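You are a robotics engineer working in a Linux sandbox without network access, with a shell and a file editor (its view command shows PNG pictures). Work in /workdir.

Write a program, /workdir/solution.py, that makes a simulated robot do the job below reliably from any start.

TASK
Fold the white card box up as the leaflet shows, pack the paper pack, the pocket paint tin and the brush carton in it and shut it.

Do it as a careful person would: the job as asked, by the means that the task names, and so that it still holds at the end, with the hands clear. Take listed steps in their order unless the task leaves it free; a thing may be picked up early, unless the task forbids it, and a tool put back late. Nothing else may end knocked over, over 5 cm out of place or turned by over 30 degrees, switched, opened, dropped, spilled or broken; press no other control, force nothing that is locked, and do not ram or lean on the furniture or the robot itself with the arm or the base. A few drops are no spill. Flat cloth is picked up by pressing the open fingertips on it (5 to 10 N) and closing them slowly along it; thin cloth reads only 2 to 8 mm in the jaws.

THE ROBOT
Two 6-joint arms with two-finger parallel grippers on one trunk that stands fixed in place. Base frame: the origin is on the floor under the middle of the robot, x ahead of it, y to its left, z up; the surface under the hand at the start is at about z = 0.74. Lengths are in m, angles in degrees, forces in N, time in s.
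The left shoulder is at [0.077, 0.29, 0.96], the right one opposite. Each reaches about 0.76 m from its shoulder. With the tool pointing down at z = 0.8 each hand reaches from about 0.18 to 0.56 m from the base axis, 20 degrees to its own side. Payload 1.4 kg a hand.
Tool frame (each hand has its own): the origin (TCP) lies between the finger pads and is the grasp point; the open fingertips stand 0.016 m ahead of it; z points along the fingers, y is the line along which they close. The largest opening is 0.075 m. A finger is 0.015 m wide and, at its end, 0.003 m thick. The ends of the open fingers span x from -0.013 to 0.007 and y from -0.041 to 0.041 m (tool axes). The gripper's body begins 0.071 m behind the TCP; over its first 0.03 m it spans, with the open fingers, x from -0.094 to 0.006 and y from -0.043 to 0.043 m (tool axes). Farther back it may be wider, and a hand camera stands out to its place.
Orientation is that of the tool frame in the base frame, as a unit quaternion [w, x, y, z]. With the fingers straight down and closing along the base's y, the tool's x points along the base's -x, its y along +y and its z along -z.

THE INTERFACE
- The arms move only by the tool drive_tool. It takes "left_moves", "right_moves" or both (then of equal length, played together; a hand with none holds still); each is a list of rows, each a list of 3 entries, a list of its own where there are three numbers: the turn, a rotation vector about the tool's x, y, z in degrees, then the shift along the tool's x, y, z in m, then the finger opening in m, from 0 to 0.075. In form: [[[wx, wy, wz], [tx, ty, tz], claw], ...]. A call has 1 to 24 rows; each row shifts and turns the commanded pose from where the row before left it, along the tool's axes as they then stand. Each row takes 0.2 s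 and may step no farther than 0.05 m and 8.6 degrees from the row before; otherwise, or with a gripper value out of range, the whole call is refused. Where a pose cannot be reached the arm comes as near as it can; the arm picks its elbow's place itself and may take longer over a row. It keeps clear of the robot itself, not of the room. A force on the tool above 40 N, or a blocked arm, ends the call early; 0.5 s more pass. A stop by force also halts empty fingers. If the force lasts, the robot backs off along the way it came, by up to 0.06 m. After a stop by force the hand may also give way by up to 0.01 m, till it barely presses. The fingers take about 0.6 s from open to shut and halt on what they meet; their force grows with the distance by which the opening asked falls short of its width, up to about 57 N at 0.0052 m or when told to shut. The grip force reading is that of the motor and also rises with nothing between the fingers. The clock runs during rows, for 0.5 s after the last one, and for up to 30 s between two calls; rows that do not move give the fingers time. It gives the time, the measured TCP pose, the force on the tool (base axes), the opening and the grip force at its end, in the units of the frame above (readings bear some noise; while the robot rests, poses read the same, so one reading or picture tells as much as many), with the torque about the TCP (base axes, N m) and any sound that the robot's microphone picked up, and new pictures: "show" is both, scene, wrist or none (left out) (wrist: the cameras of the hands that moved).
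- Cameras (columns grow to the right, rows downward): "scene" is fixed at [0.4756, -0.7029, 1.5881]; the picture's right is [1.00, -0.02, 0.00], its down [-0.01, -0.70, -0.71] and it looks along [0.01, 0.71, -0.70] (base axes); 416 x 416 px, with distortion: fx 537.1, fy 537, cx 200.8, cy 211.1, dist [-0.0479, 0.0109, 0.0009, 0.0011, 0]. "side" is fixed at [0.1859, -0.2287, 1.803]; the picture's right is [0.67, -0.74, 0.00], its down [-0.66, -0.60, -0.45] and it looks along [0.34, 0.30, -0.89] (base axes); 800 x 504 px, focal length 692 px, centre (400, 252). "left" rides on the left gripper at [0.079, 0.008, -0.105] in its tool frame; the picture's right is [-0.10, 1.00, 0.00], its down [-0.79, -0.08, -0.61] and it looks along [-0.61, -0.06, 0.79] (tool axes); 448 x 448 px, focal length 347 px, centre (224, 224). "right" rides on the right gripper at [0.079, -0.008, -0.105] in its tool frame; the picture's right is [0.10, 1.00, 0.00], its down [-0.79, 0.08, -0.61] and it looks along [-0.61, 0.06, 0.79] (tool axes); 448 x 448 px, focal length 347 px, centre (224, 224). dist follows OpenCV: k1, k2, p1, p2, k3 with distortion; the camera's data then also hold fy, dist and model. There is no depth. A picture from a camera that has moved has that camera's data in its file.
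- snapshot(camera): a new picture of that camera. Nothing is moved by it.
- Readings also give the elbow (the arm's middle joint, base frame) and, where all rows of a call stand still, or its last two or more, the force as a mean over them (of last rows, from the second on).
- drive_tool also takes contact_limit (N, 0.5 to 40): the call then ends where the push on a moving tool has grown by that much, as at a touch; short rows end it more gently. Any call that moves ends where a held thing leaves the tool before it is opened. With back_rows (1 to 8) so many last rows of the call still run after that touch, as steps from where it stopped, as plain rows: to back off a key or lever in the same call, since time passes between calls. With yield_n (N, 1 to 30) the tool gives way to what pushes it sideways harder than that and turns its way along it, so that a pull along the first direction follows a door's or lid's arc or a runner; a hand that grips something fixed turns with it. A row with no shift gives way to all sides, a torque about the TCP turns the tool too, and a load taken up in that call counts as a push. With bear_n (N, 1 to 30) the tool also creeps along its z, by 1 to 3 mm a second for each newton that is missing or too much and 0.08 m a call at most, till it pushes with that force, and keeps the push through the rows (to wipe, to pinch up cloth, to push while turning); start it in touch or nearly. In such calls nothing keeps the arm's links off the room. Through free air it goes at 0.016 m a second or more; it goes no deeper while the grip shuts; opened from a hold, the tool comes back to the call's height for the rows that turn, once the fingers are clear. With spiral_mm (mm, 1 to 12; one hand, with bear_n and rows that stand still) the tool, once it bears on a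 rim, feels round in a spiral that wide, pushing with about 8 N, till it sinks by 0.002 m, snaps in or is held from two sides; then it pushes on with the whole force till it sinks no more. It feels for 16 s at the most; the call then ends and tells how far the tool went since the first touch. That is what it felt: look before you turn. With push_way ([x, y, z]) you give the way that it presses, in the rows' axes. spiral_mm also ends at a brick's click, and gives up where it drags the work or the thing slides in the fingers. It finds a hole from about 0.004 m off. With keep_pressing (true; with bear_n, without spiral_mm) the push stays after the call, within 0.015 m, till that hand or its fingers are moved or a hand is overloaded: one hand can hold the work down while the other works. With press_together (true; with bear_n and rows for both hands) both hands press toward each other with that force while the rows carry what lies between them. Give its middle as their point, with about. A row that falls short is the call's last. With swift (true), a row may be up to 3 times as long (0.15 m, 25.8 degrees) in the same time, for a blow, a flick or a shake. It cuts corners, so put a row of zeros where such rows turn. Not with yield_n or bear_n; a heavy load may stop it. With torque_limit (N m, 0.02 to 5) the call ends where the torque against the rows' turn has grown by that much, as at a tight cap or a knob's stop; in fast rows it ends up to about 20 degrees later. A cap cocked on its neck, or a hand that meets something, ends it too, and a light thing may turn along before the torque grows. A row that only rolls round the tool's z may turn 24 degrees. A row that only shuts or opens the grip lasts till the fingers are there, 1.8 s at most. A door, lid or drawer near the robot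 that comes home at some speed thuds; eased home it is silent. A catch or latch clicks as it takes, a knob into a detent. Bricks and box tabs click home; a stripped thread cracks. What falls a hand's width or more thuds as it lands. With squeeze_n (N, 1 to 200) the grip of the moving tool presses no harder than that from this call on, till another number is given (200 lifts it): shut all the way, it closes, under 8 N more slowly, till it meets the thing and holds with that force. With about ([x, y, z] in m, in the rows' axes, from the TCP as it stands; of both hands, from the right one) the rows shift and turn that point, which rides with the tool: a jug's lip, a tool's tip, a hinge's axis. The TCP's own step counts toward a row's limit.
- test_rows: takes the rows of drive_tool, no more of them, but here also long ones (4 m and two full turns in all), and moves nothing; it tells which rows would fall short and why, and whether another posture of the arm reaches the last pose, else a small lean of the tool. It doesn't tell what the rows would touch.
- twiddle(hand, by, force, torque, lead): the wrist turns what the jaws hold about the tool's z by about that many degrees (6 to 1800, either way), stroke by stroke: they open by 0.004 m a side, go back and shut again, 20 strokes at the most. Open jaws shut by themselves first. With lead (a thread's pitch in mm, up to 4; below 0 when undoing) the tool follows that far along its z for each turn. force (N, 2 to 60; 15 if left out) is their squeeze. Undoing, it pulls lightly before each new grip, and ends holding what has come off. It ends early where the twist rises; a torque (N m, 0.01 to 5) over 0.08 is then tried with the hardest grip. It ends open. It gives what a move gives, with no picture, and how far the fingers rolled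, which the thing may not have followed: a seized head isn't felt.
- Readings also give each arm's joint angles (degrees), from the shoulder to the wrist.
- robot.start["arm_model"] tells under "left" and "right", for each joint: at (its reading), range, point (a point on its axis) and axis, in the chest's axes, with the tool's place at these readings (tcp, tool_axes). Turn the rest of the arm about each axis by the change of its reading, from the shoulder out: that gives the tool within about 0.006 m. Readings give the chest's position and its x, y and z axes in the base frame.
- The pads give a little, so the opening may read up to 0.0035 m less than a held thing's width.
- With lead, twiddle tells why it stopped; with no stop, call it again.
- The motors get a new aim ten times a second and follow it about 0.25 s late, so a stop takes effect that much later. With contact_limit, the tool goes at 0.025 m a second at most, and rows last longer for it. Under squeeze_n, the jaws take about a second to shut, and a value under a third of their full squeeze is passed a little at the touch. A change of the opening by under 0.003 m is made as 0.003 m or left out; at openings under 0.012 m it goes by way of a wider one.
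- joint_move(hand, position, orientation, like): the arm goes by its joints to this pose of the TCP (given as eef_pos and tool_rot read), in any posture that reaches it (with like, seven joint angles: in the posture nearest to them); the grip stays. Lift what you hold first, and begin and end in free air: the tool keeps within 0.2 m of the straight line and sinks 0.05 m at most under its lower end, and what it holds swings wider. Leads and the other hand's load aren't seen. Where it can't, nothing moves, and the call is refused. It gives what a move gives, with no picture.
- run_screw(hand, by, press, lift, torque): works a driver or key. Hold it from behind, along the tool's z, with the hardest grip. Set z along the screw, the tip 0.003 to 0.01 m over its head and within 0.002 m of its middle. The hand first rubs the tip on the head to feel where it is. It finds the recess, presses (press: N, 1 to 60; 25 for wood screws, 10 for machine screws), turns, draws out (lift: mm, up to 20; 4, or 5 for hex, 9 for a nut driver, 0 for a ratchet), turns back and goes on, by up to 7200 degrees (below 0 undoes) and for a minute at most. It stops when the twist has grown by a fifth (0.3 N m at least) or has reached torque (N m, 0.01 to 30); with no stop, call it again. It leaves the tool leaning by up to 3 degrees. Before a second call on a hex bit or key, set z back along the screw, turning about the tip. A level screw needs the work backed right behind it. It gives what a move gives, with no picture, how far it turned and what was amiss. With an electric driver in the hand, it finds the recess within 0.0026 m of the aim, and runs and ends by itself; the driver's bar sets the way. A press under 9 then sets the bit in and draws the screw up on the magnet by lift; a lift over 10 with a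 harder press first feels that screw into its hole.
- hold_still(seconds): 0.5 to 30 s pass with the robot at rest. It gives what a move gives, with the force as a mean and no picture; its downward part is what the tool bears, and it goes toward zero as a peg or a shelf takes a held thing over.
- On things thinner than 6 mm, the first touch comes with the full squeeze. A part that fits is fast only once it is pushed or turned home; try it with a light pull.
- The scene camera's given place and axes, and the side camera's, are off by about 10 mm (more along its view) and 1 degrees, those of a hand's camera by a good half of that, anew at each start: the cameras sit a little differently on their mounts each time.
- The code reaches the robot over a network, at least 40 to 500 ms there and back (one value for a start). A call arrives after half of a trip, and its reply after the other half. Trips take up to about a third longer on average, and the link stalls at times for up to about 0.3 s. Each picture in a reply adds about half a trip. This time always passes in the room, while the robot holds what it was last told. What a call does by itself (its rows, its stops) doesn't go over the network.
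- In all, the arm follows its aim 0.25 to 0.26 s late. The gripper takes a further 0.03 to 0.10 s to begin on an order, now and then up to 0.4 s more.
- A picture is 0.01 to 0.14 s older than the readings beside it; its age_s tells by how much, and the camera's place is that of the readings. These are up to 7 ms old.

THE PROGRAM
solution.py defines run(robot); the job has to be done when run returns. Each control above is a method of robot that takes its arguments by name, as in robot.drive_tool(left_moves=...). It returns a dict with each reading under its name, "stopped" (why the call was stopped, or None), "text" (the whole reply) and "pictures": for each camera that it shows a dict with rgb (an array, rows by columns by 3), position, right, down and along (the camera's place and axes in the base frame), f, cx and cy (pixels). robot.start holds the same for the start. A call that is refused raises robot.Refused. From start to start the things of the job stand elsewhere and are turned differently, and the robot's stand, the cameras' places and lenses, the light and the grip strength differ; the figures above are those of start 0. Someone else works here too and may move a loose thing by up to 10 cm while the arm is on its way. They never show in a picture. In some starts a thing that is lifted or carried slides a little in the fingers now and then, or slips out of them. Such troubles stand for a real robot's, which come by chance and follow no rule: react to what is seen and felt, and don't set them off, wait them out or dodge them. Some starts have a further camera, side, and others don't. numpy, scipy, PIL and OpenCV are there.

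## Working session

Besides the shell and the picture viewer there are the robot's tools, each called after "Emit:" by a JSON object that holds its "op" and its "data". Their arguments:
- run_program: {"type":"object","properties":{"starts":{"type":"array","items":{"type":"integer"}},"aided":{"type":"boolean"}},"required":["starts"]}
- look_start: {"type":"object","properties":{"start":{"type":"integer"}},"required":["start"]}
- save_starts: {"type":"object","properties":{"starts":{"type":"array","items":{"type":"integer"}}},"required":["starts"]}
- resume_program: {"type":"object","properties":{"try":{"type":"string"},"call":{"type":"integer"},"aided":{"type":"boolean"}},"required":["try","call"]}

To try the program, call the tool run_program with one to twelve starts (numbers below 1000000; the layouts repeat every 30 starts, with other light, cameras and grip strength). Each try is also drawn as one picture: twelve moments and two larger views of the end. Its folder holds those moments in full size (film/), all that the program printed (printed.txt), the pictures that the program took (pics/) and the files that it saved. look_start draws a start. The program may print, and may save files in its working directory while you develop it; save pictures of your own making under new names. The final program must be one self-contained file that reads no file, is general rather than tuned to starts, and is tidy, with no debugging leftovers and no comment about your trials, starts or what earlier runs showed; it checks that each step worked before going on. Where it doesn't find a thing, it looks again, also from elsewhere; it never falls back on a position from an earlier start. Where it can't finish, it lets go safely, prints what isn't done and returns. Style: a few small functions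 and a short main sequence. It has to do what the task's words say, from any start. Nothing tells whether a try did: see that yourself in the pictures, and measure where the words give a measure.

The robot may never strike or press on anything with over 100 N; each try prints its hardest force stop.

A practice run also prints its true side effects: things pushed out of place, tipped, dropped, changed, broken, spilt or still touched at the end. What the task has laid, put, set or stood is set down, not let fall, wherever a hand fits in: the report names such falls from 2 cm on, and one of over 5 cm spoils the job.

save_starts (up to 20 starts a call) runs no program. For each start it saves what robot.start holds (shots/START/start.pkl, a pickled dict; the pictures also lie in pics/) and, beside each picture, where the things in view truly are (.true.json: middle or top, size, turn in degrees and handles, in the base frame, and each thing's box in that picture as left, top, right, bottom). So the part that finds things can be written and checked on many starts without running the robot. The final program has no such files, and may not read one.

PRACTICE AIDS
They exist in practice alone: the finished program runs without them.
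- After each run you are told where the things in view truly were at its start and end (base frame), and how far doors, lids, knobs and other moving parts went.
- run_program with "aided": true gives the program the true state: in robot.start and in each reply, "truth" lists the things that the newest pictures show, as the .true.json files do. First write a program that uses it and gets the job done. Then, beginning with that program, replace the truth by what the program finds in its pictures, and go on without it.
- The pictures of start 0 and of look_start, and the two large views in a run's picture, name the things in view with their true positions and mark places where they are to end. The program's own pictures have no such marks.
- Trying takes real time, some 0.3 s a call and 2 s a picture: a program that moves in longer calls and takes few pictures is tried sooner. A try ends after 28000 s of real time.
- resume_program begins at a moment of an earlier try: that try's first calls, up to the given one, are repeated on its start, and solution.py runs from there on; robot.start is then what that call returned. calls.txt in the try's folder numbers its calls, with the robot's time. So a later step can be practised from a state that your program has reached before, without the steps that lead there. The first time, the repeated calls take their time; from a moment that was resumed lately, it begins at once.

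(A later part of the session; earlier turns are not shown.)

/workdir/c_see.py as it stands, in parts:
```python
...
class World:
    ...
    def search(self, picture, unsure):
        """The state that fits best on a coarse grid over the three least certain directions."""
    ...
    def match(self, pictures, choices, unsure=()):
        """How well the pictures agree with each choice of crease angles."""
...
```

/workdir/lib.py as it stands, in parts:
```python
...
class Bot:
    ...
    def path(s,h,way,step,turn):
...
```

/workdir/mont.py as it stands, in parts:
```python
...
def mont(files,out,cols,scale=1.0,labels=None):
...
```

View /tmp/a.png

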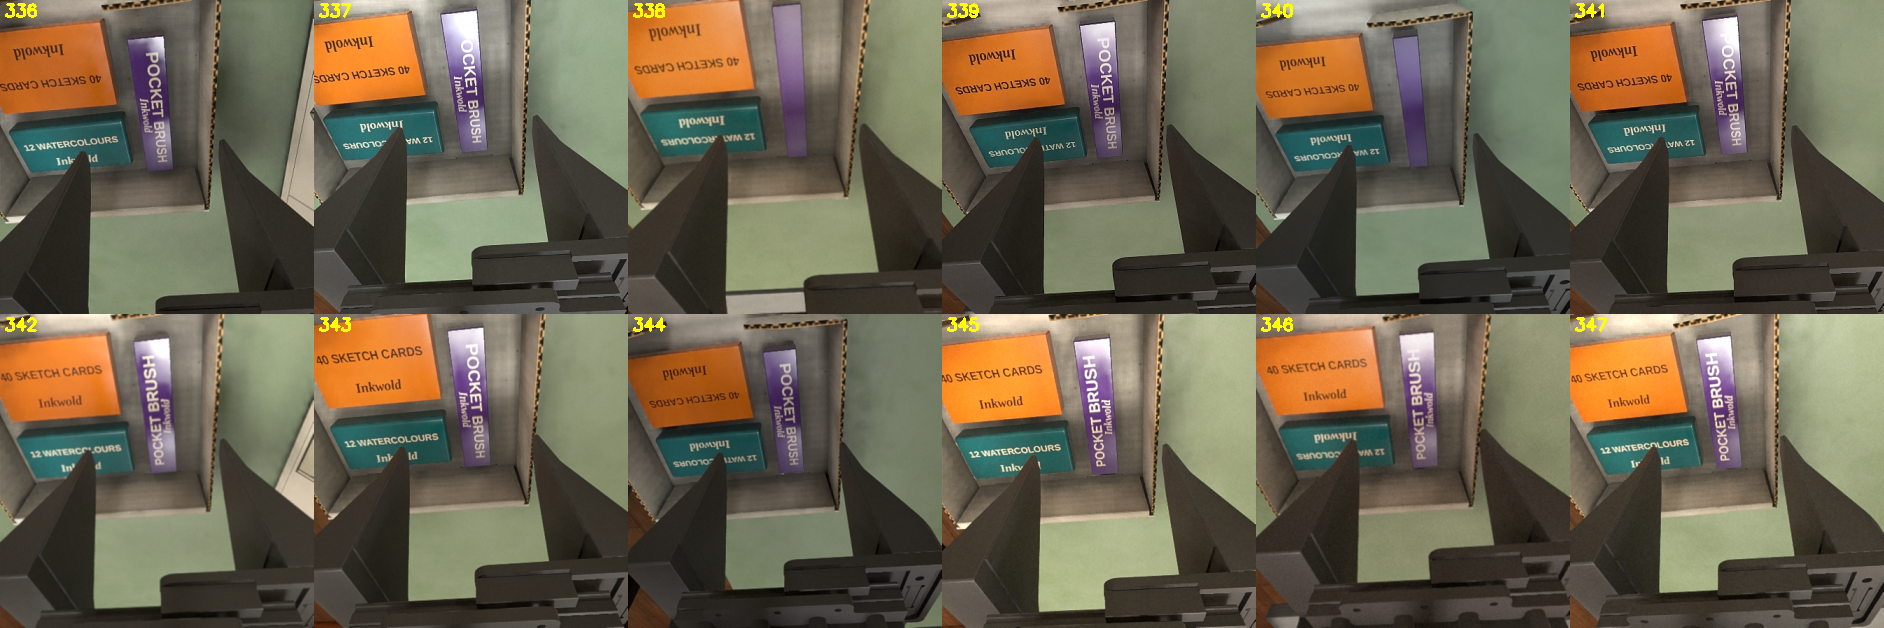

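View /tmp/b.png

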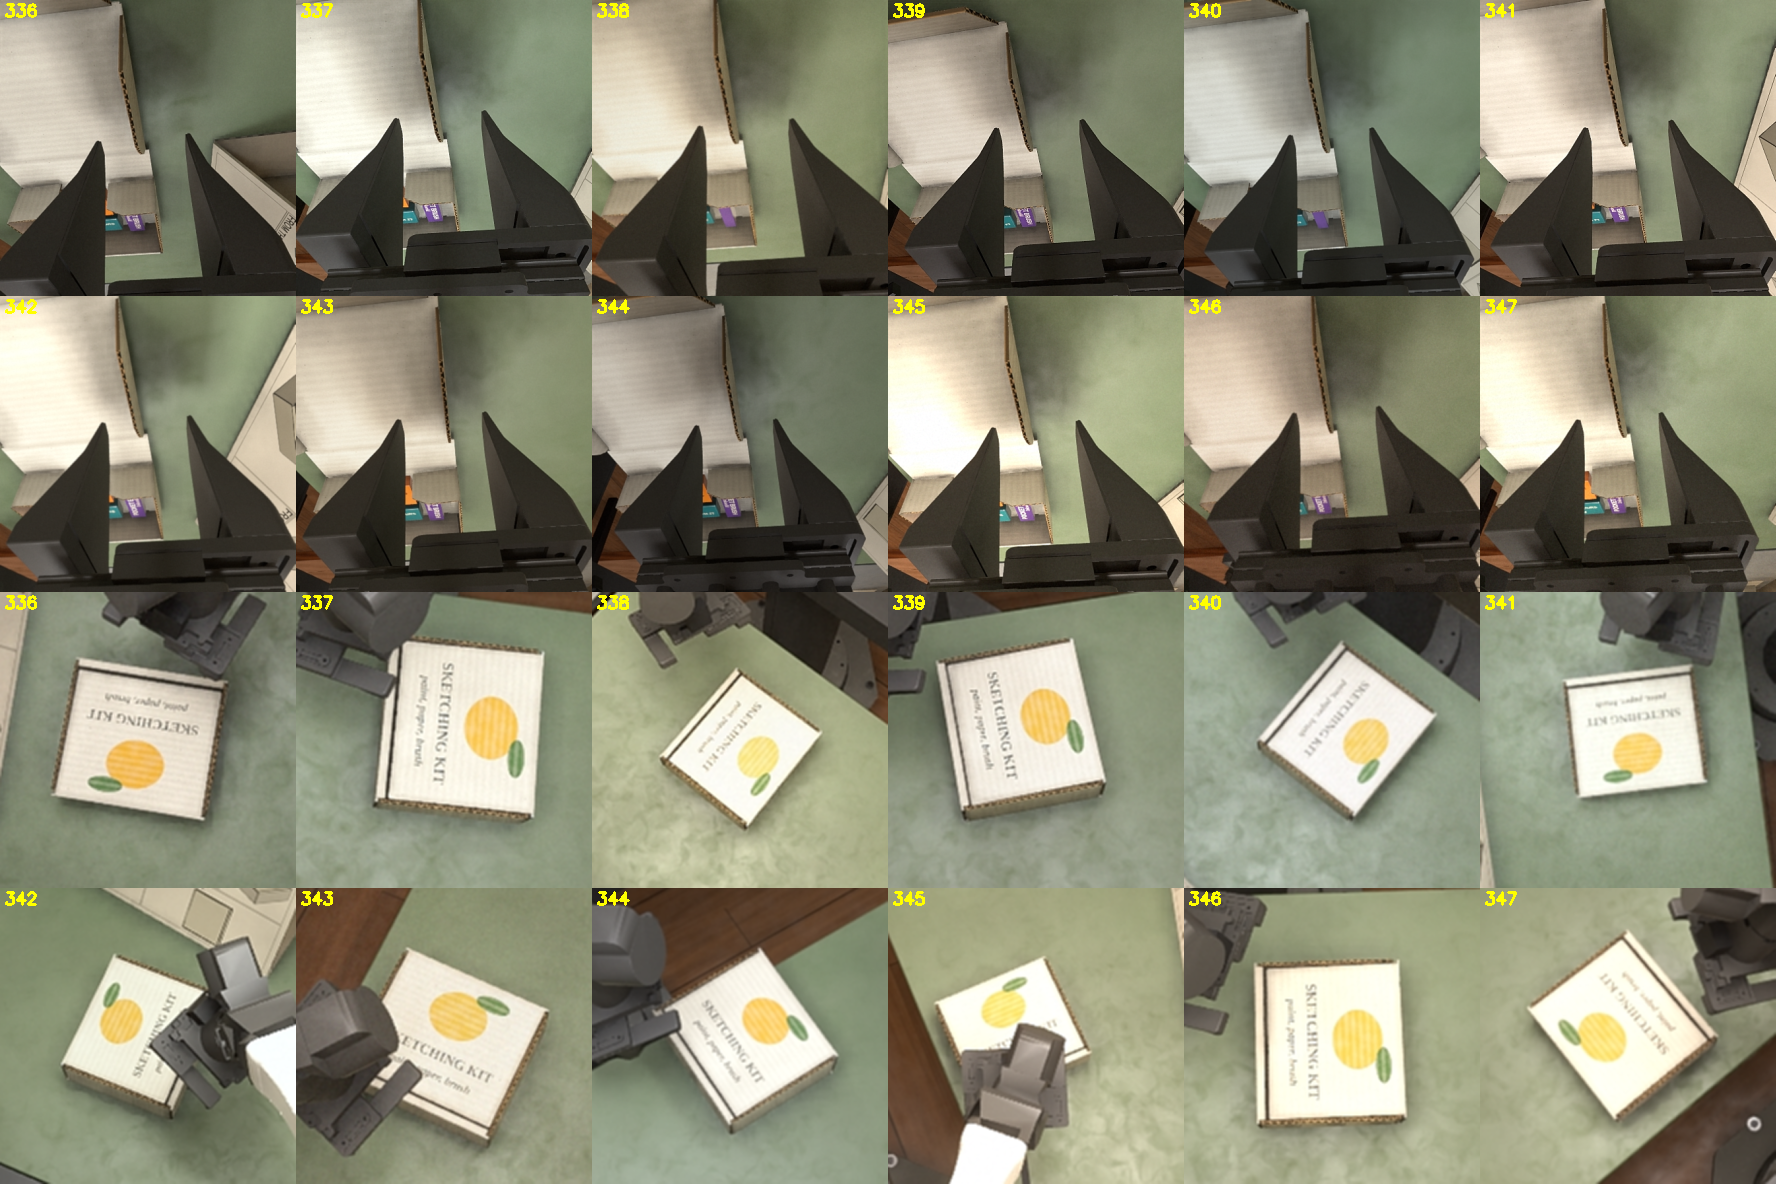

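```bash
cd /workdir && cat c_item.py
```

```text
from c_roll import *

# ---------------------------------------------------------------- the things to pack

GRASP, HOVER = 0.005, 0.078              # heights of the fingertips when they take a thing, and when they look at it


def above(point, height):
    return np.r_[point[:2], TABLE + height]


def before(item, R):
    """Where the fingertips hover to point at an item."""
    return above(item.centre - HOVER * R[:, 2], HOVER)


def reaches(arm, tip, R):
    """Whether an arm gets to a pose without stretching out."""
    q = arm.posture(tip, R)
    return q is not None and q[2] > 34


def grasp(arm, item, leans):
    """Turn and lean at which a hand reaches an item with its jaws across it, or None."""
    ahead = azimuth(item.centre - arm.points[0])
    blade = ahead + wrap(2 * (item.yaw - ahead)) / 2
    for lean in (-12,) if item.centre[0] < 0.29 else leans:
        R = tool(blade, lean, blade)
        if all(reaches(arm, tip, R) for tip in (above(item.centre, 0), before(item, R))):
            return R, lean
    return None


def towing(arm, item):
    """Where a leaning finger rests on a far item's near end or hooks over its far edge, and the hand's turn."""
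    axes = yaw(item.yaw)
    along, across, _ = axes.T @ unit((item.centre - arm.points[0]) * [1, 1, 0])
    easy = [(lean, 0.025, 0.02) for lean in (24, 31, 38, 45)]
    stretched = [(lean, item.size[0] / 2 - 0.018, 0.0) for lean in range(45, 67, 3)]      # a flatter finger has less grip
    for lean, nearer, spare in easy + stretched:
        point = above(item.centre + axes @ [-nearer * along ** 3, 0.019 * across, 0], item.size[2])
        ahead = azimuth(point - arm.points[0])
        R = tool(ahead - 90, lean, ahead)
        if reaches(arm, point + spare * R[:, 2], R):
            break
    return point, R


def sightings(bot, item):
    """Look for an item from ever more places, pausing whenever there is a place to try."""
    if item.centre is not None:
        yield
    for picture in itertools.chain(bot.overview(), bot.lookouts(("right", "left"))):
        if item.find(picture):
            yield


def hover(bot, item, arms):
    """Bring the first hand that reaches an item over it; gives the hand and its grasp, or None for towing."""
    holds = [(arm, grasp(arm, item, (0, 15, 30) if arm is bot.right else (0,))) for arm in arms]
    arm, hold = next((pair for pair in holds if pair[1]), holds[-1])
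    bot.park(bot.left if arm is bot.right else bot.right)
    if hold:
        bot.travel(arm, before(item, hold[0]), hold[0], OPEN, HOVER)
    else:
        point, R = towing(arm, item)
        bot.travel(arm, point - 0.09 * R[:, 2], R, OPEN, HOVER)
    return arm, hold


def find_item(bot, item, arms):
    """Hover right over an item, seeing it clearly; gives the hand and its grasp."""
    for _ in sightings(bot, item):
        with contextlib.suppress(Failed):
            for _ in range(4):
                (arm, hold), centre, angle = hover(bot, item, arms), item.centre, item.yaw
                clear = item.find(bot.picture(arm.name), centre - 0.19, centre + 0.19)
                dev.item(bot, item, clear)
                turned = wrap(2 * (item.yaw - angle)) / 2
                if np.linalg.norm(item.centre - centre) < 0.009 and abs(turned) < 5:
                    if clear > 0.95:
                        return arm, hold and (yaw(turned) @ hold[0], hold[1])
                    break
    item.centre = None
    raise Failed(f"the {item.name} is not to be seen")


def room(bot, item, points):
    """How far some points are from the box, the other items and the gap between the tables."""
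    others = [other.outline() for other in bot.items if other is not item and other.centre is not None]
    taken = np.concatenate([bot.box.surface()[::3], bot.gap, *others])
    return np.linalg.norm(np.array(points)[:, None, :2] - taken[:, :2], axis=2).min()


def free_spot(bot, item, spots, R):
    """The first of some spots where an item has room and the right hand can set it down and leave."""
    def merit(tip):
        return sum(reaches(bot.right, tip - back * R[:, 2], R) for back in (0, HOVER)), min(room(bot, item, [tip]), 0.075)

    return max((above(spot, GRASP - 0.001) for spot in spots), key=merit), R


def tow(bot, arm, item):
    """Draw an item nearer with the shut fingers."""
    point, R = towing(arm, item)
    out = (item.centre - arm.points[0]) * [1, 1, 0]
    length = np.clip(np.linalg.norm(out) - 0.47, 0.05, 0.2)
    ways = [length * yaw(angle)[:, 0] for angle in (180, 165, 195, 150, 210, 135, 225, 245, 265)]
    ways = [way for way in ways if (item.centre + way)[0] > 0.38 and np.linalg.norm(out + way) < np.linalg.norm(out) - 0.3 * length]
    way = max(ways or [-length * unit(out)],
              key=lambda way: min(room(bot, item, np.linspace(item.centre + 0.4 * way, item.centre + way, 6)), 0.06))
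    bot.follow({arm: [(point - 0.09 * R[:, 2], R, 0.0)] * 3 + [(point - 0.015 * R[:, 2],)]}, step=0.02)
    bot.follow({arm: [(point,), (point, R, None, wrench(-6 * UP))]}, step=0.006)
    dev.status(bot, 'on item', [arm])
    point, down = (point, 8) if arm.pose[0][2] > TABLE + 0.007 else (above(point, 0.007), 1)
    bot.follow({arm: [(tip, R, None, wrench(2 * unit(way) - down * UP)) for tip in (point, point + way)]}, step=0.012)
    dev.status(bot, 'towed', [arm])
    item.centre = item.centre + (arm.pose[0] - point) * [1, 1, 0]
    bot.retreat(arm, [(None, None, None, FREE), (above(arm.goal[0], 0.035),), (above(arm.goal[0] - 0.04 * R[:, 2], HOVER),)])


def lay_flat(bot, arm, item):
    """Tip over an item that stands on its edge between the jaws."""
    tip, R = arm.goal
    inward = above((0.42, -0.08), 0) - tip
    way = max(R[:, 1], -R[:, 1], key=lambda way: (min(room(bot, item, [tip + 0.04 * way]), 0.03), way @ inward))
    top = tip + (0.8 * item.size[1] - GRASP) * UP
    bot.follow({arm: [(tip, R, OPEN)] * 4 + [(top,), (top + (OPEN / 2 + 0.35 * item.size[1]) * way,)]}, step=0.006)
    dev.status(bot, 'tipped', [arm])


def pick(bot, arm, item, R):
    """Take an item gently across its width; False if the jaws do not hold it."""
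    opening = min(item.size[1] + 0.022, OPEN)
    bot.follow({arm: [(before(item, R), R, opening), (above(item.centre, GRASP),), (above(item.centre, -0.002),)]}, step=0.015)
    floor = arm.pose[0][2] - TABLE
    dev.say('floor', round(1000 * floor, 1))
    if floor < 0.01:
        bot.move(arm, above(item.centre, floor + GRASP + 0.001))
        for _ in range(3):
            bot.follow({arm: [(None, None, 0.0)] * 7}, squeeze_n=10)
            if arm.grip > 4:
                break
    elif floor < 0.028:                      # a finger rests on a neighbour, which it can shove away
        aside = min(0.02 * R[:, 1], -0.02 * R[:, 1], key=lambda way: room(bot, item, [item.centre + 2 * way]))
        bot.move(arm, arm.goal[0] + aside, push=wrench(3 * unit(aside)), step=0.005)
    dev.status(bot, 'picked gf%.0f' % arm.grip, [arm])
    if -0.011 < arm.width - item.size[1] < 0.004:
        return True
    if abs(arm.width - item.size[2]) < 0.004:
        lay_flat(bot, arm, item)
    bot.retreat(arm, [(None, None, opening)] * 4 + [(before(item, R),)])
    return False


def set_down(bot, arm, item, tip, R):
    """Carry the held item low over the table, set it down and let go."""
    height = max(arm.goal[0][2] - TABLE, 0.036)
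    if bot.follow({arm: [(above(arm.goal[0], height),), (above(tip, height), R)]}, step=0.02, holding=True):
        bot.move(arm, tip, step=0.01, holding=True)
    dev.status(bot, 'set down', [arm])
    release(bot, arm, item)


def release(bot, arm, item):
    tip, R = arm.pose
    item.centre, item.yaw = above(tip, item.size[2] / 2), azimuth(R[:, 0])
    bot.follow({arm: [(None, None, item.size[1] + 0.007)] * 5})
    bot.retreat(arm, [(above(arm.goal[0], 0.025),)] * int(tip[2] < TABLE + 0.02) + [(before(item, R),)])


def stow(bot, arm, item):
    """Set the held item into its place in the box, or back where it was if the box is not there."""
    def slot(height):
        return bot.box.at(*item.slot[:2], 1000 * height), bot.box.axes @ tool(item.slot[2])

    start = arm.goal
    try:
        if not bot.follow({arm: [(above(start[0], HOVER),), slot(HOVER)]}, step=0.02, holding=True):
            return release(bot, arm, item)
        bot.survey(arm)
        slid = item.slide(bot.picture(arm.name), arm.pose[0], arm.pose[1][:, 0])
        dev.status(bot, 'slid %.0f' % (1000 * slid), [arm])
        slid -= np.clip(slid, -0.005, 0.005)
        tip, R = slot(GRASP + CARD - 0.001)
        set_down(bot, arm, item, tip - slid * R[:, 0], R)
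    except Failed:
        set_down(bot, arm, item, *start)
        raise


def shift(bot, item, arms, spots, done):
    """Move an item until it is where it is wanted: the right hand to a free spot, the left hand into the box."""
    for _ in range(10):
        arm, hold = find_item(bot, item, arms)
        if done():
            return
        if not hold:
            tow(bot, arm, item)
        elif not pick(bot, arm, item, hold[0]):
            continue
        elif arm is bot.left:
            stow(bot, arm, item)
        else:
            set_down(bot, arm, item, *free_spot(bot, item, spots, tool(0, hold[1])))
    raise Failed(f"the {item.name} does not get to its place")


def make_room(bot):
    """Take the items off the part of the table where the box is to be folded."""
    def clear(item):
        return item.outline()[:, 1].max() < bot.place[1] / 1000 - 0.225 or item.outline()[:, 0].min() > 0.59

    spots = [(x, y) for y in np.linspace(-0.1, -0.34, 7) for x in (0.5, 0.45, 0.4)]
    for item in bot.items:
        if item.centre is None:
            next(sightings(bot, item), None)
    for item in sorted(bot.items, key=lambda item: 0 if item.centre is None else item.centre[0]):
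        if item.centre is None or not clear(item):
            shift(bot, item, [bot.right], spots, lambda: clear(item))
    bot.park(bot.right)


def pack(bot, item):
    """Bring an item in front of the box with the right hand, and into it with the left."""
    def inside():
        corners = np.array([bot.box.local(corner) for corner in item.outline()])
        return np.all(np.abs(corners[:, :2] - [0, 5]) < [81, 71])

    shift(bot, item, bot.arms, [(0.4, 0.02), (0.39, -0.01), (0.44, 0.03), (0.36, -0.02)], inside)
```

```bash
cd /workdir && cat c_main.py && cat dev.py && cat mk.sh && cat mont.py pic.py
```

```text
from c_lid import *

# ---------------------------------------------------------------- the job


def begin(bot):
    """Find the blank and the gap to the next table, and choose where to work."""
    pictures = bot.overview()
    if not bot.world.find_blank(pictures) and not any(bot.world.find_blank([view]) for view in bot.lookouts(("left", "right"))):
        raise Failed("the blank is not to be seen")
    bot.calibrate(bot.left, bot.box.at(0, 30))
    for picture in pictures:
        picture.calibrate(bot.world.state[World.PARTS[picture.name]])
    near, right = table_corner(pictures)
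    bot.place = np.array([np.clip(1000 * near + 82, 408, 422), 197, -1])
    bot.gap = np.linspace([0.2, right - 0.01, TABLE], [0.8, right - 0.01, TABLE], 40)
    dev.say('edge', near, right, bot.place)


def clear_table(bot):
    set_box(bot, [bot.place[0], np.clip(1000 * bot.box.centre[1] + 30, bot.place[1], 290), 0], (20, 40, 6))
    bot.park(bot.left)
    bot.calibrate(bot.right, bot.box.at(0, -130))
    make_room(bot)


def fold_front(bot):
    roll_front(bot)
    seat_front(bot)


def attempt(bot, step, *arguments):
    """Do a step, starting it afresh if it fails; False if it cannot be done."""
    for again in range(3):
        if again and dev.ONCE: break
        try:
            if again and bot.place is not None:
                bot.survey(None)
            if step not in (begin, clear_table, shut, press_home):
                set_box(bot, bot.place)
            step(bot, *arguments)
            return True
        except (Failed, bot.link.Refused) as trouble:
            print("Trouble:", trouble)
            bot.stand_clear()
    return False


def run(robot):
    robot = dev.Link(robot)
    bot = Job(robot)
    steps = [("find the blank", begin), ("make room for folding", clear_table),
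             *[(f"fold the {name}", fold_panel, bot.left, name, 76, 145) for name in ("right side", "left side")],
             *[(f"fold the {name} ear", fold_ear, f"{name} ear", angle)
               for name, angle in (("left back", 92), ("right back", 92), ("right front", 86), ("left front", 86))],
             ("crease the inner wall", fold_inner), ("roll in the front wall", fold_front), ("fold the wings and flap", fold_lid),
             *[(f"pack the {item.name}", pack, item) for item in bot.items], ("shut the box", shut),
             ("press the front edge home", press_home)]
    steps = dev.resume(bot, steps)
    for done, (_, *step) in enumerate(steps):
        dev.stage(bot, _)
        if not attempt(bot, *step):
            print("Not done:", ", ".join(name for name, *_ in steps[done:]))
            return
    print("The box is folded, packed and shut.")
"""Development hooks; every line that mentions dev is stripped from the final program."""
import pickle, os, sys, time, numpy as np, cv2
np.set_printoptions(precision=3,suppress=True,linewidth=200)
SHORT={'left side':'L','right side':'R','left back ear':'LB','right back ear':'RB','left front ear':'LF','right front ear':'RF','back wall':'back','front wall':'front','wall top':'top','inner wall':'inner','lid':'lid','lid flap':'flap','left lid wing':'LW','right lid wing':'RW','pocket paint tin':'paint tin'}
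KEY={'left side':'L','right side':'R','left back ear':'LB','right back ear':'RB','left front ear':'LF','right front ear':'RF','left wing':'LW','right wing':'RW'}
RESUME=None;ONCE=False;UNTIL=None;NOSIDE=False;note='';T0=time.time()
START=int(os.getcwd().split('start')[-1]) if 'start' in os.getcwd() else -1
class Link:
    def __init__(s,robot,n=0):
        s.r=robot;s.start=robot.start;s.Refused=robot.Refused;s.n=n;s.truth={};s.seen={};s.note(robot.start)
        if NOSIDE: s.start['pictures'].pop('side',None)
        if START>=0: sys.stdout=open('log.txt','w',buffering=1)
    def note(s,r):
        for t in r.get('truth') or []:
            k=t['name'].replace('white card box ','');k=SHORT.get(k,k);s.truth[k]=t;s.seen[k]=s.n
    def __getattr__(s,name):
        def call(**kw):
            s.n+=1;r=getattr(s.r,name)(**kw);s.note(r)
            if r['stopped']: print('  STOP',s.n,r['stopped'][:110])
            for l in r['text'].split('\n'):
                if any(w in l for w in('short','sound','heard','click','thud','out of reach')): print('  !',s.n,l[:200])
            return r
        return call
    def angles(s):
        old=s.__dict__.setdefault('old',{});new={k:t['now'] for k,t in s.truth.items() if 'now' in t and abs(t['now']-old.get(k,0))>2.5};old.update(new)
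        return ' '.join('%s=%.0f'%x for x in new.items())
def say(*a): print('  ',*a)
def draw(w,p):
    px,n,free,_,_=w.linearise(p,w.state);im=p.rgb[...,::-1].copy()
    for u,k,f in zip(px,n,free):
        cv2.line(im,tuple(np.rint(u*16).astype(int)),tuple(np.rint((u+2*k)*16).astype(int)),(0,0,255) if f else (255,0,0),1,cv2.LINE_AA,4)
    return im
def save(bot):
    w=bot.world
    pickle.dump(([a.__dict__ for a in bot.arms],{k:v for k,v in bot.__dict__.items() if k not in('link','left','right','arms','reply','world','items')},[i.__dict__ for i in bot.items],bot.link.truth,w.state,w.cover),open(f'state_{bot.link.n}.pkl','wb'));print('saved at',bot.link.n)
def restore(bot,run,n):
    A,extra,I,truth,x,P=pickle.load(open(f'/workdir/runs/{run}/state_{n}.pkl','rb'))
    for a,d in zip(bot.arms,A): a.__dict__.update({'adrift':True,**d})
    for a,d in zip(bot.items,I): a.centre,a.yaw=d['centre'],d['yaw']
    NOSIDE and extra.pop('fixed');bot.__dict__.update(extra);bot.world.cover=P;bot.world.publish(x)
    bot.link.n=n;bot.link.seen={**{k:0 for k in truth},**{k:n for k in bot.link.truth}};bot.link.truth={**truth,**bot.link.truth};bot.link.angles()
def resume(bot,steps):
    names=[s[0] for s in steps]
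    if UNTIL: steps=steps[:[UNTIL in n for n in names].index(True)+1]+[('stop',lambda bot:None)]
    if RESUME:
        restore(bot,*RESUME);steps=steps[names.index(bot.stage):]
    return steps
def stage(bot,name):
    bot.stage=name;print('==',name,'t=%.0f real=%.0f'%(bot.reply.get('time',0),time.time()-T0),end=' ');save(bot)
def felt(a):
    G=a.give(a.q)[:,:3];e=getattr(a,'sent',a.q)-a.q;W=1/np.array([0.35,1.25,0.8,0.55,0.7,0.6])
    return np.linalg.lstsq(G*W[:,None],e*W,rcond=None)[0]
def error(bot):
    c=bot.box.centre;x=bot.link.truth.get('white card box')
    return '' if not x else '| %.0f %.0f %.0f t%s'%(1000*(x['centre'][0]-c[0]),1000*(x['centre'][1]-c[1]),(x['yaw']-bot.box.yaw+180)%360-180,x['tilt'])
def status(bot,t='',arms=None):
    L=bot.link;c,B=bot.box.centre,bot.box.axes
    i=lambda v:','.join('%.0f'%k for k in v)
    f=lambda a:'%s(%s)F(%s)g%.0f'%(a.name[0],i(1000*B.T@(a.pose[0]-c)),i(B.T@felt(a)),1000*a.width)
    print(L.n,t,*[f(a) for a in arms or []],L.angles(),error(bot))
def true_angle(bot,n): return bot.link.truth.get(KEY.get(n,n),{}).get('now',np.nan)
def leaned(bot,a,c):
    z=a.pose[1][:,2];return np.degrees(np.arctan2(z@c.out,-z[2]))
def prised(bot,arm,crease):
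    print('  prise',note,'lean %.0f g%.0f/%.0f gf%.0f'%(leaned(bot,arm,crease),1000*arm.width,1000*arm.opening,arm.grip),[true_angle(bot,n) for n in crease.creases],'guess %.0f'%bot.box[crease.name])
def check(bot,pictures,names,shares):
    from c_box import NAMES
    w=bot.world
    print(bot.link.n,'see',*['%s %.0f/%.0f'%(KEY.get(n,n),bot.box[n],true_angle(bot,n)) for n in names],'at %.0f %.0f %.0f'%tuple(w.state[w.PLACE]),np.round(shares,1) if min(shares)<0.6 else '',error(bot))
    for p in pictures: cv2.imwrite('see_%03d_%s.jpg'%(bot.link.n,p.name),draw(w,p))
    pickle.dump((pictures,w.state,w.cover,names,[true_angle(bot,n) for n in NAMES]),open('see_%03d.pkl'%bot.link.n,'wb'))
def item(bot,it,found):
    t=bot.link.truth.get(it.name)
    print(bot.link.n,it.name,'found' if found else 'NOT FOUND','%.0f %.0f %.0f score %.2f'%(*1000*it.centre[:2],it.yaw,it.score),'' if not t else '| %.0f %.0f %.0f z%.0f t%s'%(*1000*(t['centre']-it.centre)[:2],(t['yaw']-it.yaw+90)%180-90,1000*t['centre'][2]-740,t['tilt']))
def lid_state(bot):
    L=bot.link
    if 'white card box' in L.truth: print('     ',*['%s%s %.0f'%(k,'' if L.seen[k]>=L.n-1 else '?',L.truth[k]['now']) for k in('back','lid','flap','LW','RW') if k in L.truth])
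def roll_state(bot):
    L=bot.link
    if 'white card box' in L.truth: print('     ',*['%s%s %.1f'%(k,'' if L.seen[k]>=L.n else '?',L.truth[k]['now']) for k in('front','top','inner') if k in L.truth])
JOINTS=[]
def joints(bot):
    with open('joints.pkl','ab') as f: pickle.dump((bot.link.n,[(a.aim,getattr(a,'sent',a.aim),a.q,a.heading,a.push,a.width,a.grip,bot.reply[a.name+'_ft_force']) for a in bot.arms]),f)
SPOIL=[]
def spoil(n):
    if n in SPOIL: SPOIL.remove(n);print('SPOILT',n);return True
def shot(bot):
    for n in ('right','side'): bot.link.snapshot(camera=n)
#!/bin/bash
# usage: mk.sh "dev statements"
cat > /workdir/solution.py <<F
import sys
sys.path.insert(0,'/workdir')
import dev
$1
from c_main import run
F
import sys,cv2,numpy as np
def mont(files,out,cols,scale=1.0,labels=None):
    ims=[cv2.imread(f) if isinstance(f,str) else f for f in files]
    ims=[i if i is not None else np.zeros((10,10,3),np.uint8) for i in ims]
    ims=[cv2.resize(i,None,fx=scale,fy=scale,interpolation=cv2.INTER_CUBIC if scale>1 else cv2.INTER_AREA) for i in ims]
    h=max(i.shape[0] for i in ims);w=max(i.shape[1] for i in ims)
    rows=(len(ims)+cols-1)//cols
    M=np.zeros((rows*h,cols*w,3),np.uint8)
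    for k,i in enumerate(ims):
        r,c=divmod(k,cols);M[r*h:r*h+i.shape[0],c*w:c*w+i.shape[1]]=i
        if labels: cv2.putText(M,str(labels[k]),(c*w+4,r*h+16),0,0.55,(0,255,255),2)
    cv2.imwrite(out,M)
if __name__=='__main__':
    out,cols,scale=sys.argv[1],int(sys.argv[2]),float(sys.argv[3])
    fs=sys.argv[4:]
    mont(fs,out,cols,scale,[f.split('/')[-1][:-4] for f in fs])
"""pic.py run call... -> picture files of these snapshot calls"""
import sys,glob,re
d='runs/'+sys.argv[1]
calls=[l.split() for l in open(d+'/calls.txt')]
snaps=[int(c[0]) for c in calls if c[-1]=='snapshot' or 'snapshot' in c]
files=sorted([f for f in glob.glob(d+'/pics/*.png') if not f.split('/')[-1].startswith('000')],key=lambda f:int(f.split('/')[-1].split('_')[0]))
m=dict(zip(snaps[::-1],files[::-1]))
print(*[m[int(k)] for k in sys.argv[2:] if int(k) in m])
```

```bash
cd /workdir && for s in 338 340; do ls runs/149_start$s/pics/*.png | grep -E "left|right" | awk -F/ '{print $NF}' | tr '\n' ' '; echo; done; cat > /tmp/purple.py <<'E'
import sys,glob,cv2,numpy as np
sys.path.insert(0,'/workdir')
from mont import mont
A=[];L=[]
for r in sys.argv[1:]:
    for f in sorted(glob.glob(f'/workdir/runs/{r}/pics/*.png')):
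        if 'left' not in f and 'right' not in f: continue
        im=cv2.imread(f);h,s,v=cv2.split(cv2.cvtColor(im[...,::-1].astype(np.float32)+12,cv2.COLOR_RGB2HSV))
        if ((h>240)&(h<330)&(s>0.25)&(v>70)).sum()>1200: A.append(im);L.append(r[-3:]+' '+f.split('/')[-1][:-4])
mont(A,'/tmp/c.png',7,0.6,L)
E
python3 /tmp/purple.py 149_start338 149_start340
```

```text
000_left.png 000_right.png 013_left.png 015_left.png 018_left.png 020_left.png 023_left.png 034_left.png 046_left.png 055_left.png 061_right.png 063_right.png 066_right.png 068_right.png 094_right.png 104_right.png 107_right.png 114_right.png 116_right.png 120_left.png 128_left.png 132_left.png 143_left.png 153_left.png 164_left.png 175_left.png 180_left.png 191_left.png 202_left.png 210_left.png 223_left.png 231_left.png 248_left.png 252_left.png 260_left.png 267_left.png 284_left.png 291_left.png 304_left.png 307_left.png 315_left.png 318_left.png 327_left.png 337_left.png 346_left.png 358_left.png 366_right.png 421_right.png 426_left.png 436_left.png 445_left.png 455_left.png 466_left.png 470_left.png 479_left.png 489_left.png 498_left.png 508_left.png 519_left.png 522_left.png 525_left.png 534_left.png 543_left.png 554_left.png 557_left.png 561_right.png 572_left.png 577_left.png 579_left.png 585_left.png 588_right.png 599_left.png 604_left.png 606_left.png 612_left.png 615_right.png 626_left.png 632_left.png 634_left.png 640_left.png 644_right.png 650_left.png 668_right.png 683_right.png 692_right.png 
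000_left.png 000_right.png 013_left.png 015_left.png 018_left.png 020_left.png 023_left.png 034_left.png 046_left.png 055_left.png 061_right.png 063_right.png 066_right.png 068_right.png 093_left.png 102_left.png 107_left.png 117_left.png 127_left.png 139_left.png 151_left.png 155_left.png 168_left.png 179_left.png 188_left.png 202_left.png 209_left.png 226_left.png 230_left.png 238_left.png 246_left.png 262_left.png 270_left.png 283_left.png 286_left.png 296_left.png 305_left.png 315_left.png 327_left.png 335_right.png 390_right.png 395_left.png 405_left.png 414_left.png 425_left.png 435_left.png 439_left.png 449_left.png 458_left.png 468_left.png 479_left.png 482_left.png 485_left.png 494_left.png 504_left.png 514_left.png 517_left.png 521_right.png 532_left.png 537_left.png 539_left.png 545_left.png 549_right.png 559_left.png 568_left.png 570_left.png 576_left.png 578_left.png 584_left.png 588_right.png 590_right.png 595_right.png 597_right.png 608_left.png 614_left.png 616_left.png 622_left.png 626_right.png 633_left.png 651_right.png 666_right.png 675_right.png 
```

View /tmp/c.png

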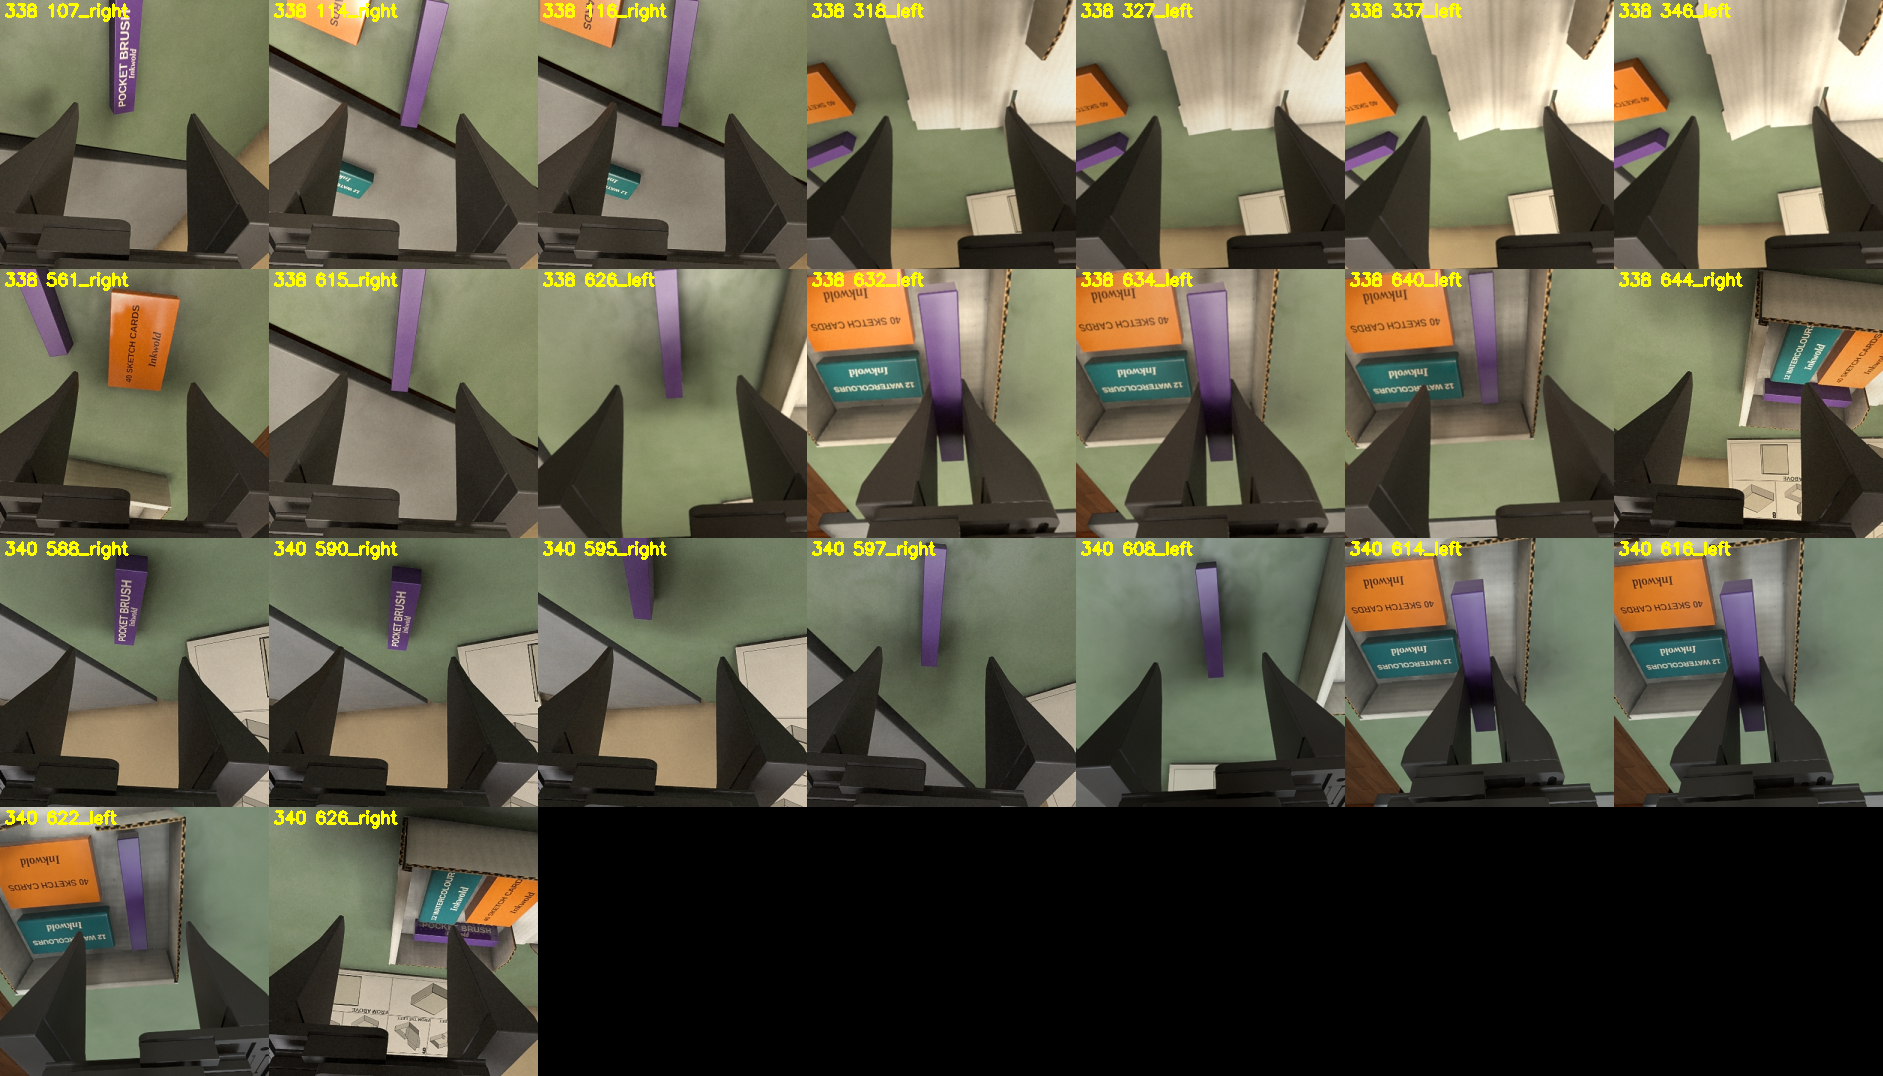

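```bash
cd /workdir && grep -n "class Item" -A 22 c_see.py c_job.py | head -60; grep -n "Item(" c_*.py; python3 - <<'E'
import glob,re
W=[]
for f in sorted(glob.glob('/workdir/runs/1[34]*_start*/log.txt')):
    cur=None;seq=[]
    for l in open(f,errors='ignore'):
        m=re.match(r'\d+ (paper pack|paint tin|brush carton) (found|NOT)',l)
        if m: cur=m.group(1)
        if cur=='brush carton':
            m=re.match(r'\d+ picked gf(\d+) (\w)\(.*g(\d+)',l)
            if m: seq.append(m.group(2)+m.group(3))
            if re.match(r'\d+ towed',l): seq.append('tow')
    if seq: W.append((f.split('/')[-2],' '.join(seq)))
from collections import Counter
print(Counter(s for _,s in W).most_common())
print([w for w in W if re.search(r'[lr]1[0-7]\b',w[1])])
E
```

```text
c_see.py:333:class Item:
c_see.py-334-    """One of the coloured blocks that go into the box."""
c_see.py-335-
c_see.py-336-    def __init__(self, name, size, hues, slot):
c_see.py-337-        self.name, self.size, self.hues, self.slot = name, np.array(size) / 1000, hues, slot
c_see.py-338-        self.centre, self.yaw = None, 0.0
c_see.py-339-
c_see.py-340-    def outline(self):
c_see.py-341-        """The corners of its footprint, and the points between them."""
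c_see.py-342-        return self.centre + np.array(list(itertools.product((-0.5, 0, 0.5), (-0.5, 0.5), (0,)))) * self.size @ yaw(self.yaw).T
c_see.py-343-
c_see.py-344-    def evidence(self, view, seen):
c_see.py-345-        """Where a view has the item's colour, where it has another one rather than glare, and how its edges run."""
c_see.py-346-        hue, saturation, value = cv2.split(cv2.cvtColor(np.exp(view), cv2.COLOR_RGB2HSV))
c_see.py-347-        first, last, pale = self.hues
c_see.py-348-        last = last + 21 * ((value > 252) & (saturation > pale + 0.12))     # overexposure shifts a strong colour's hue
c_see.py-349-        value /= np.percentile(value[seen], 60)
c_see.py-350-        own = (hue > first) & (hue < last) & (saturation > pale) & (value > 2 * pale)
c_see.py-351-        other = ~own & ((saturation > pale + 0.05) | (value < 1.0))
c_see.py-352-        x, y = [cv2.Sobel(cv2.GaussianBlur(view, (0, 0), 0.9), -1, *order) / 8 for order in ((0, 1), (1, 0))]
c_see.py-353-        size = np.maximum((x * x + y * y).sum(2), 0.01)
c_see.py-354-        layers = np.dstack([own, other, (x * x - y * y).sum(2) / size, (2 * x * y).sum(2) / size])
c_see.py-355-        return (layers * cv2.erode(seen.astype(np.uint8), None)[..., None]).astype(np.float32)
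c_job.py:22:        self.items = [Item("paper pack", (88, 55, 16), (8, 42, 0.33), (-22, 35, 0)),
c_job.py:23:                      Item("paint tin", (95, 45, 18), (150, 205, 0.2), (-22, -27, 0)),
c_job.py:24:                      Item("brush carton", (110, 24, 17), (245, 325, 0.15), (52, 4, -90))]
[('r23 l23', 18), ('tow r23 l23', 11), ('tow r24 l24', 6), ('tow r23 l24', 5), ('r24 l23', 4), ('r24 l24', 4), ('r23 r23 l23', 3), ('tow r23 l0 r23 l23', 2), ('r23 r23 l24', 2), ('r23 l24', 2), ('tow tow tow tow r16 l17', 1), ('tow tow tow r23 l23', 1), ('tow r24 r24 l23', 1), ('r16 r16 tow r17 r16 l16', 1), ('r46 r23 l23', 1), ('tow tow tow tow tow tow r23 l24', 1), ('tow r16 l17', 1), ('tow r23 r23 l23', 1)]
[('130_start269', 'tow tow tow tow r16 l17'), ('135_start269', 'r16 r16 tow r17 r16 l16'), ('140_start308', 'tow r16 l17')]
```

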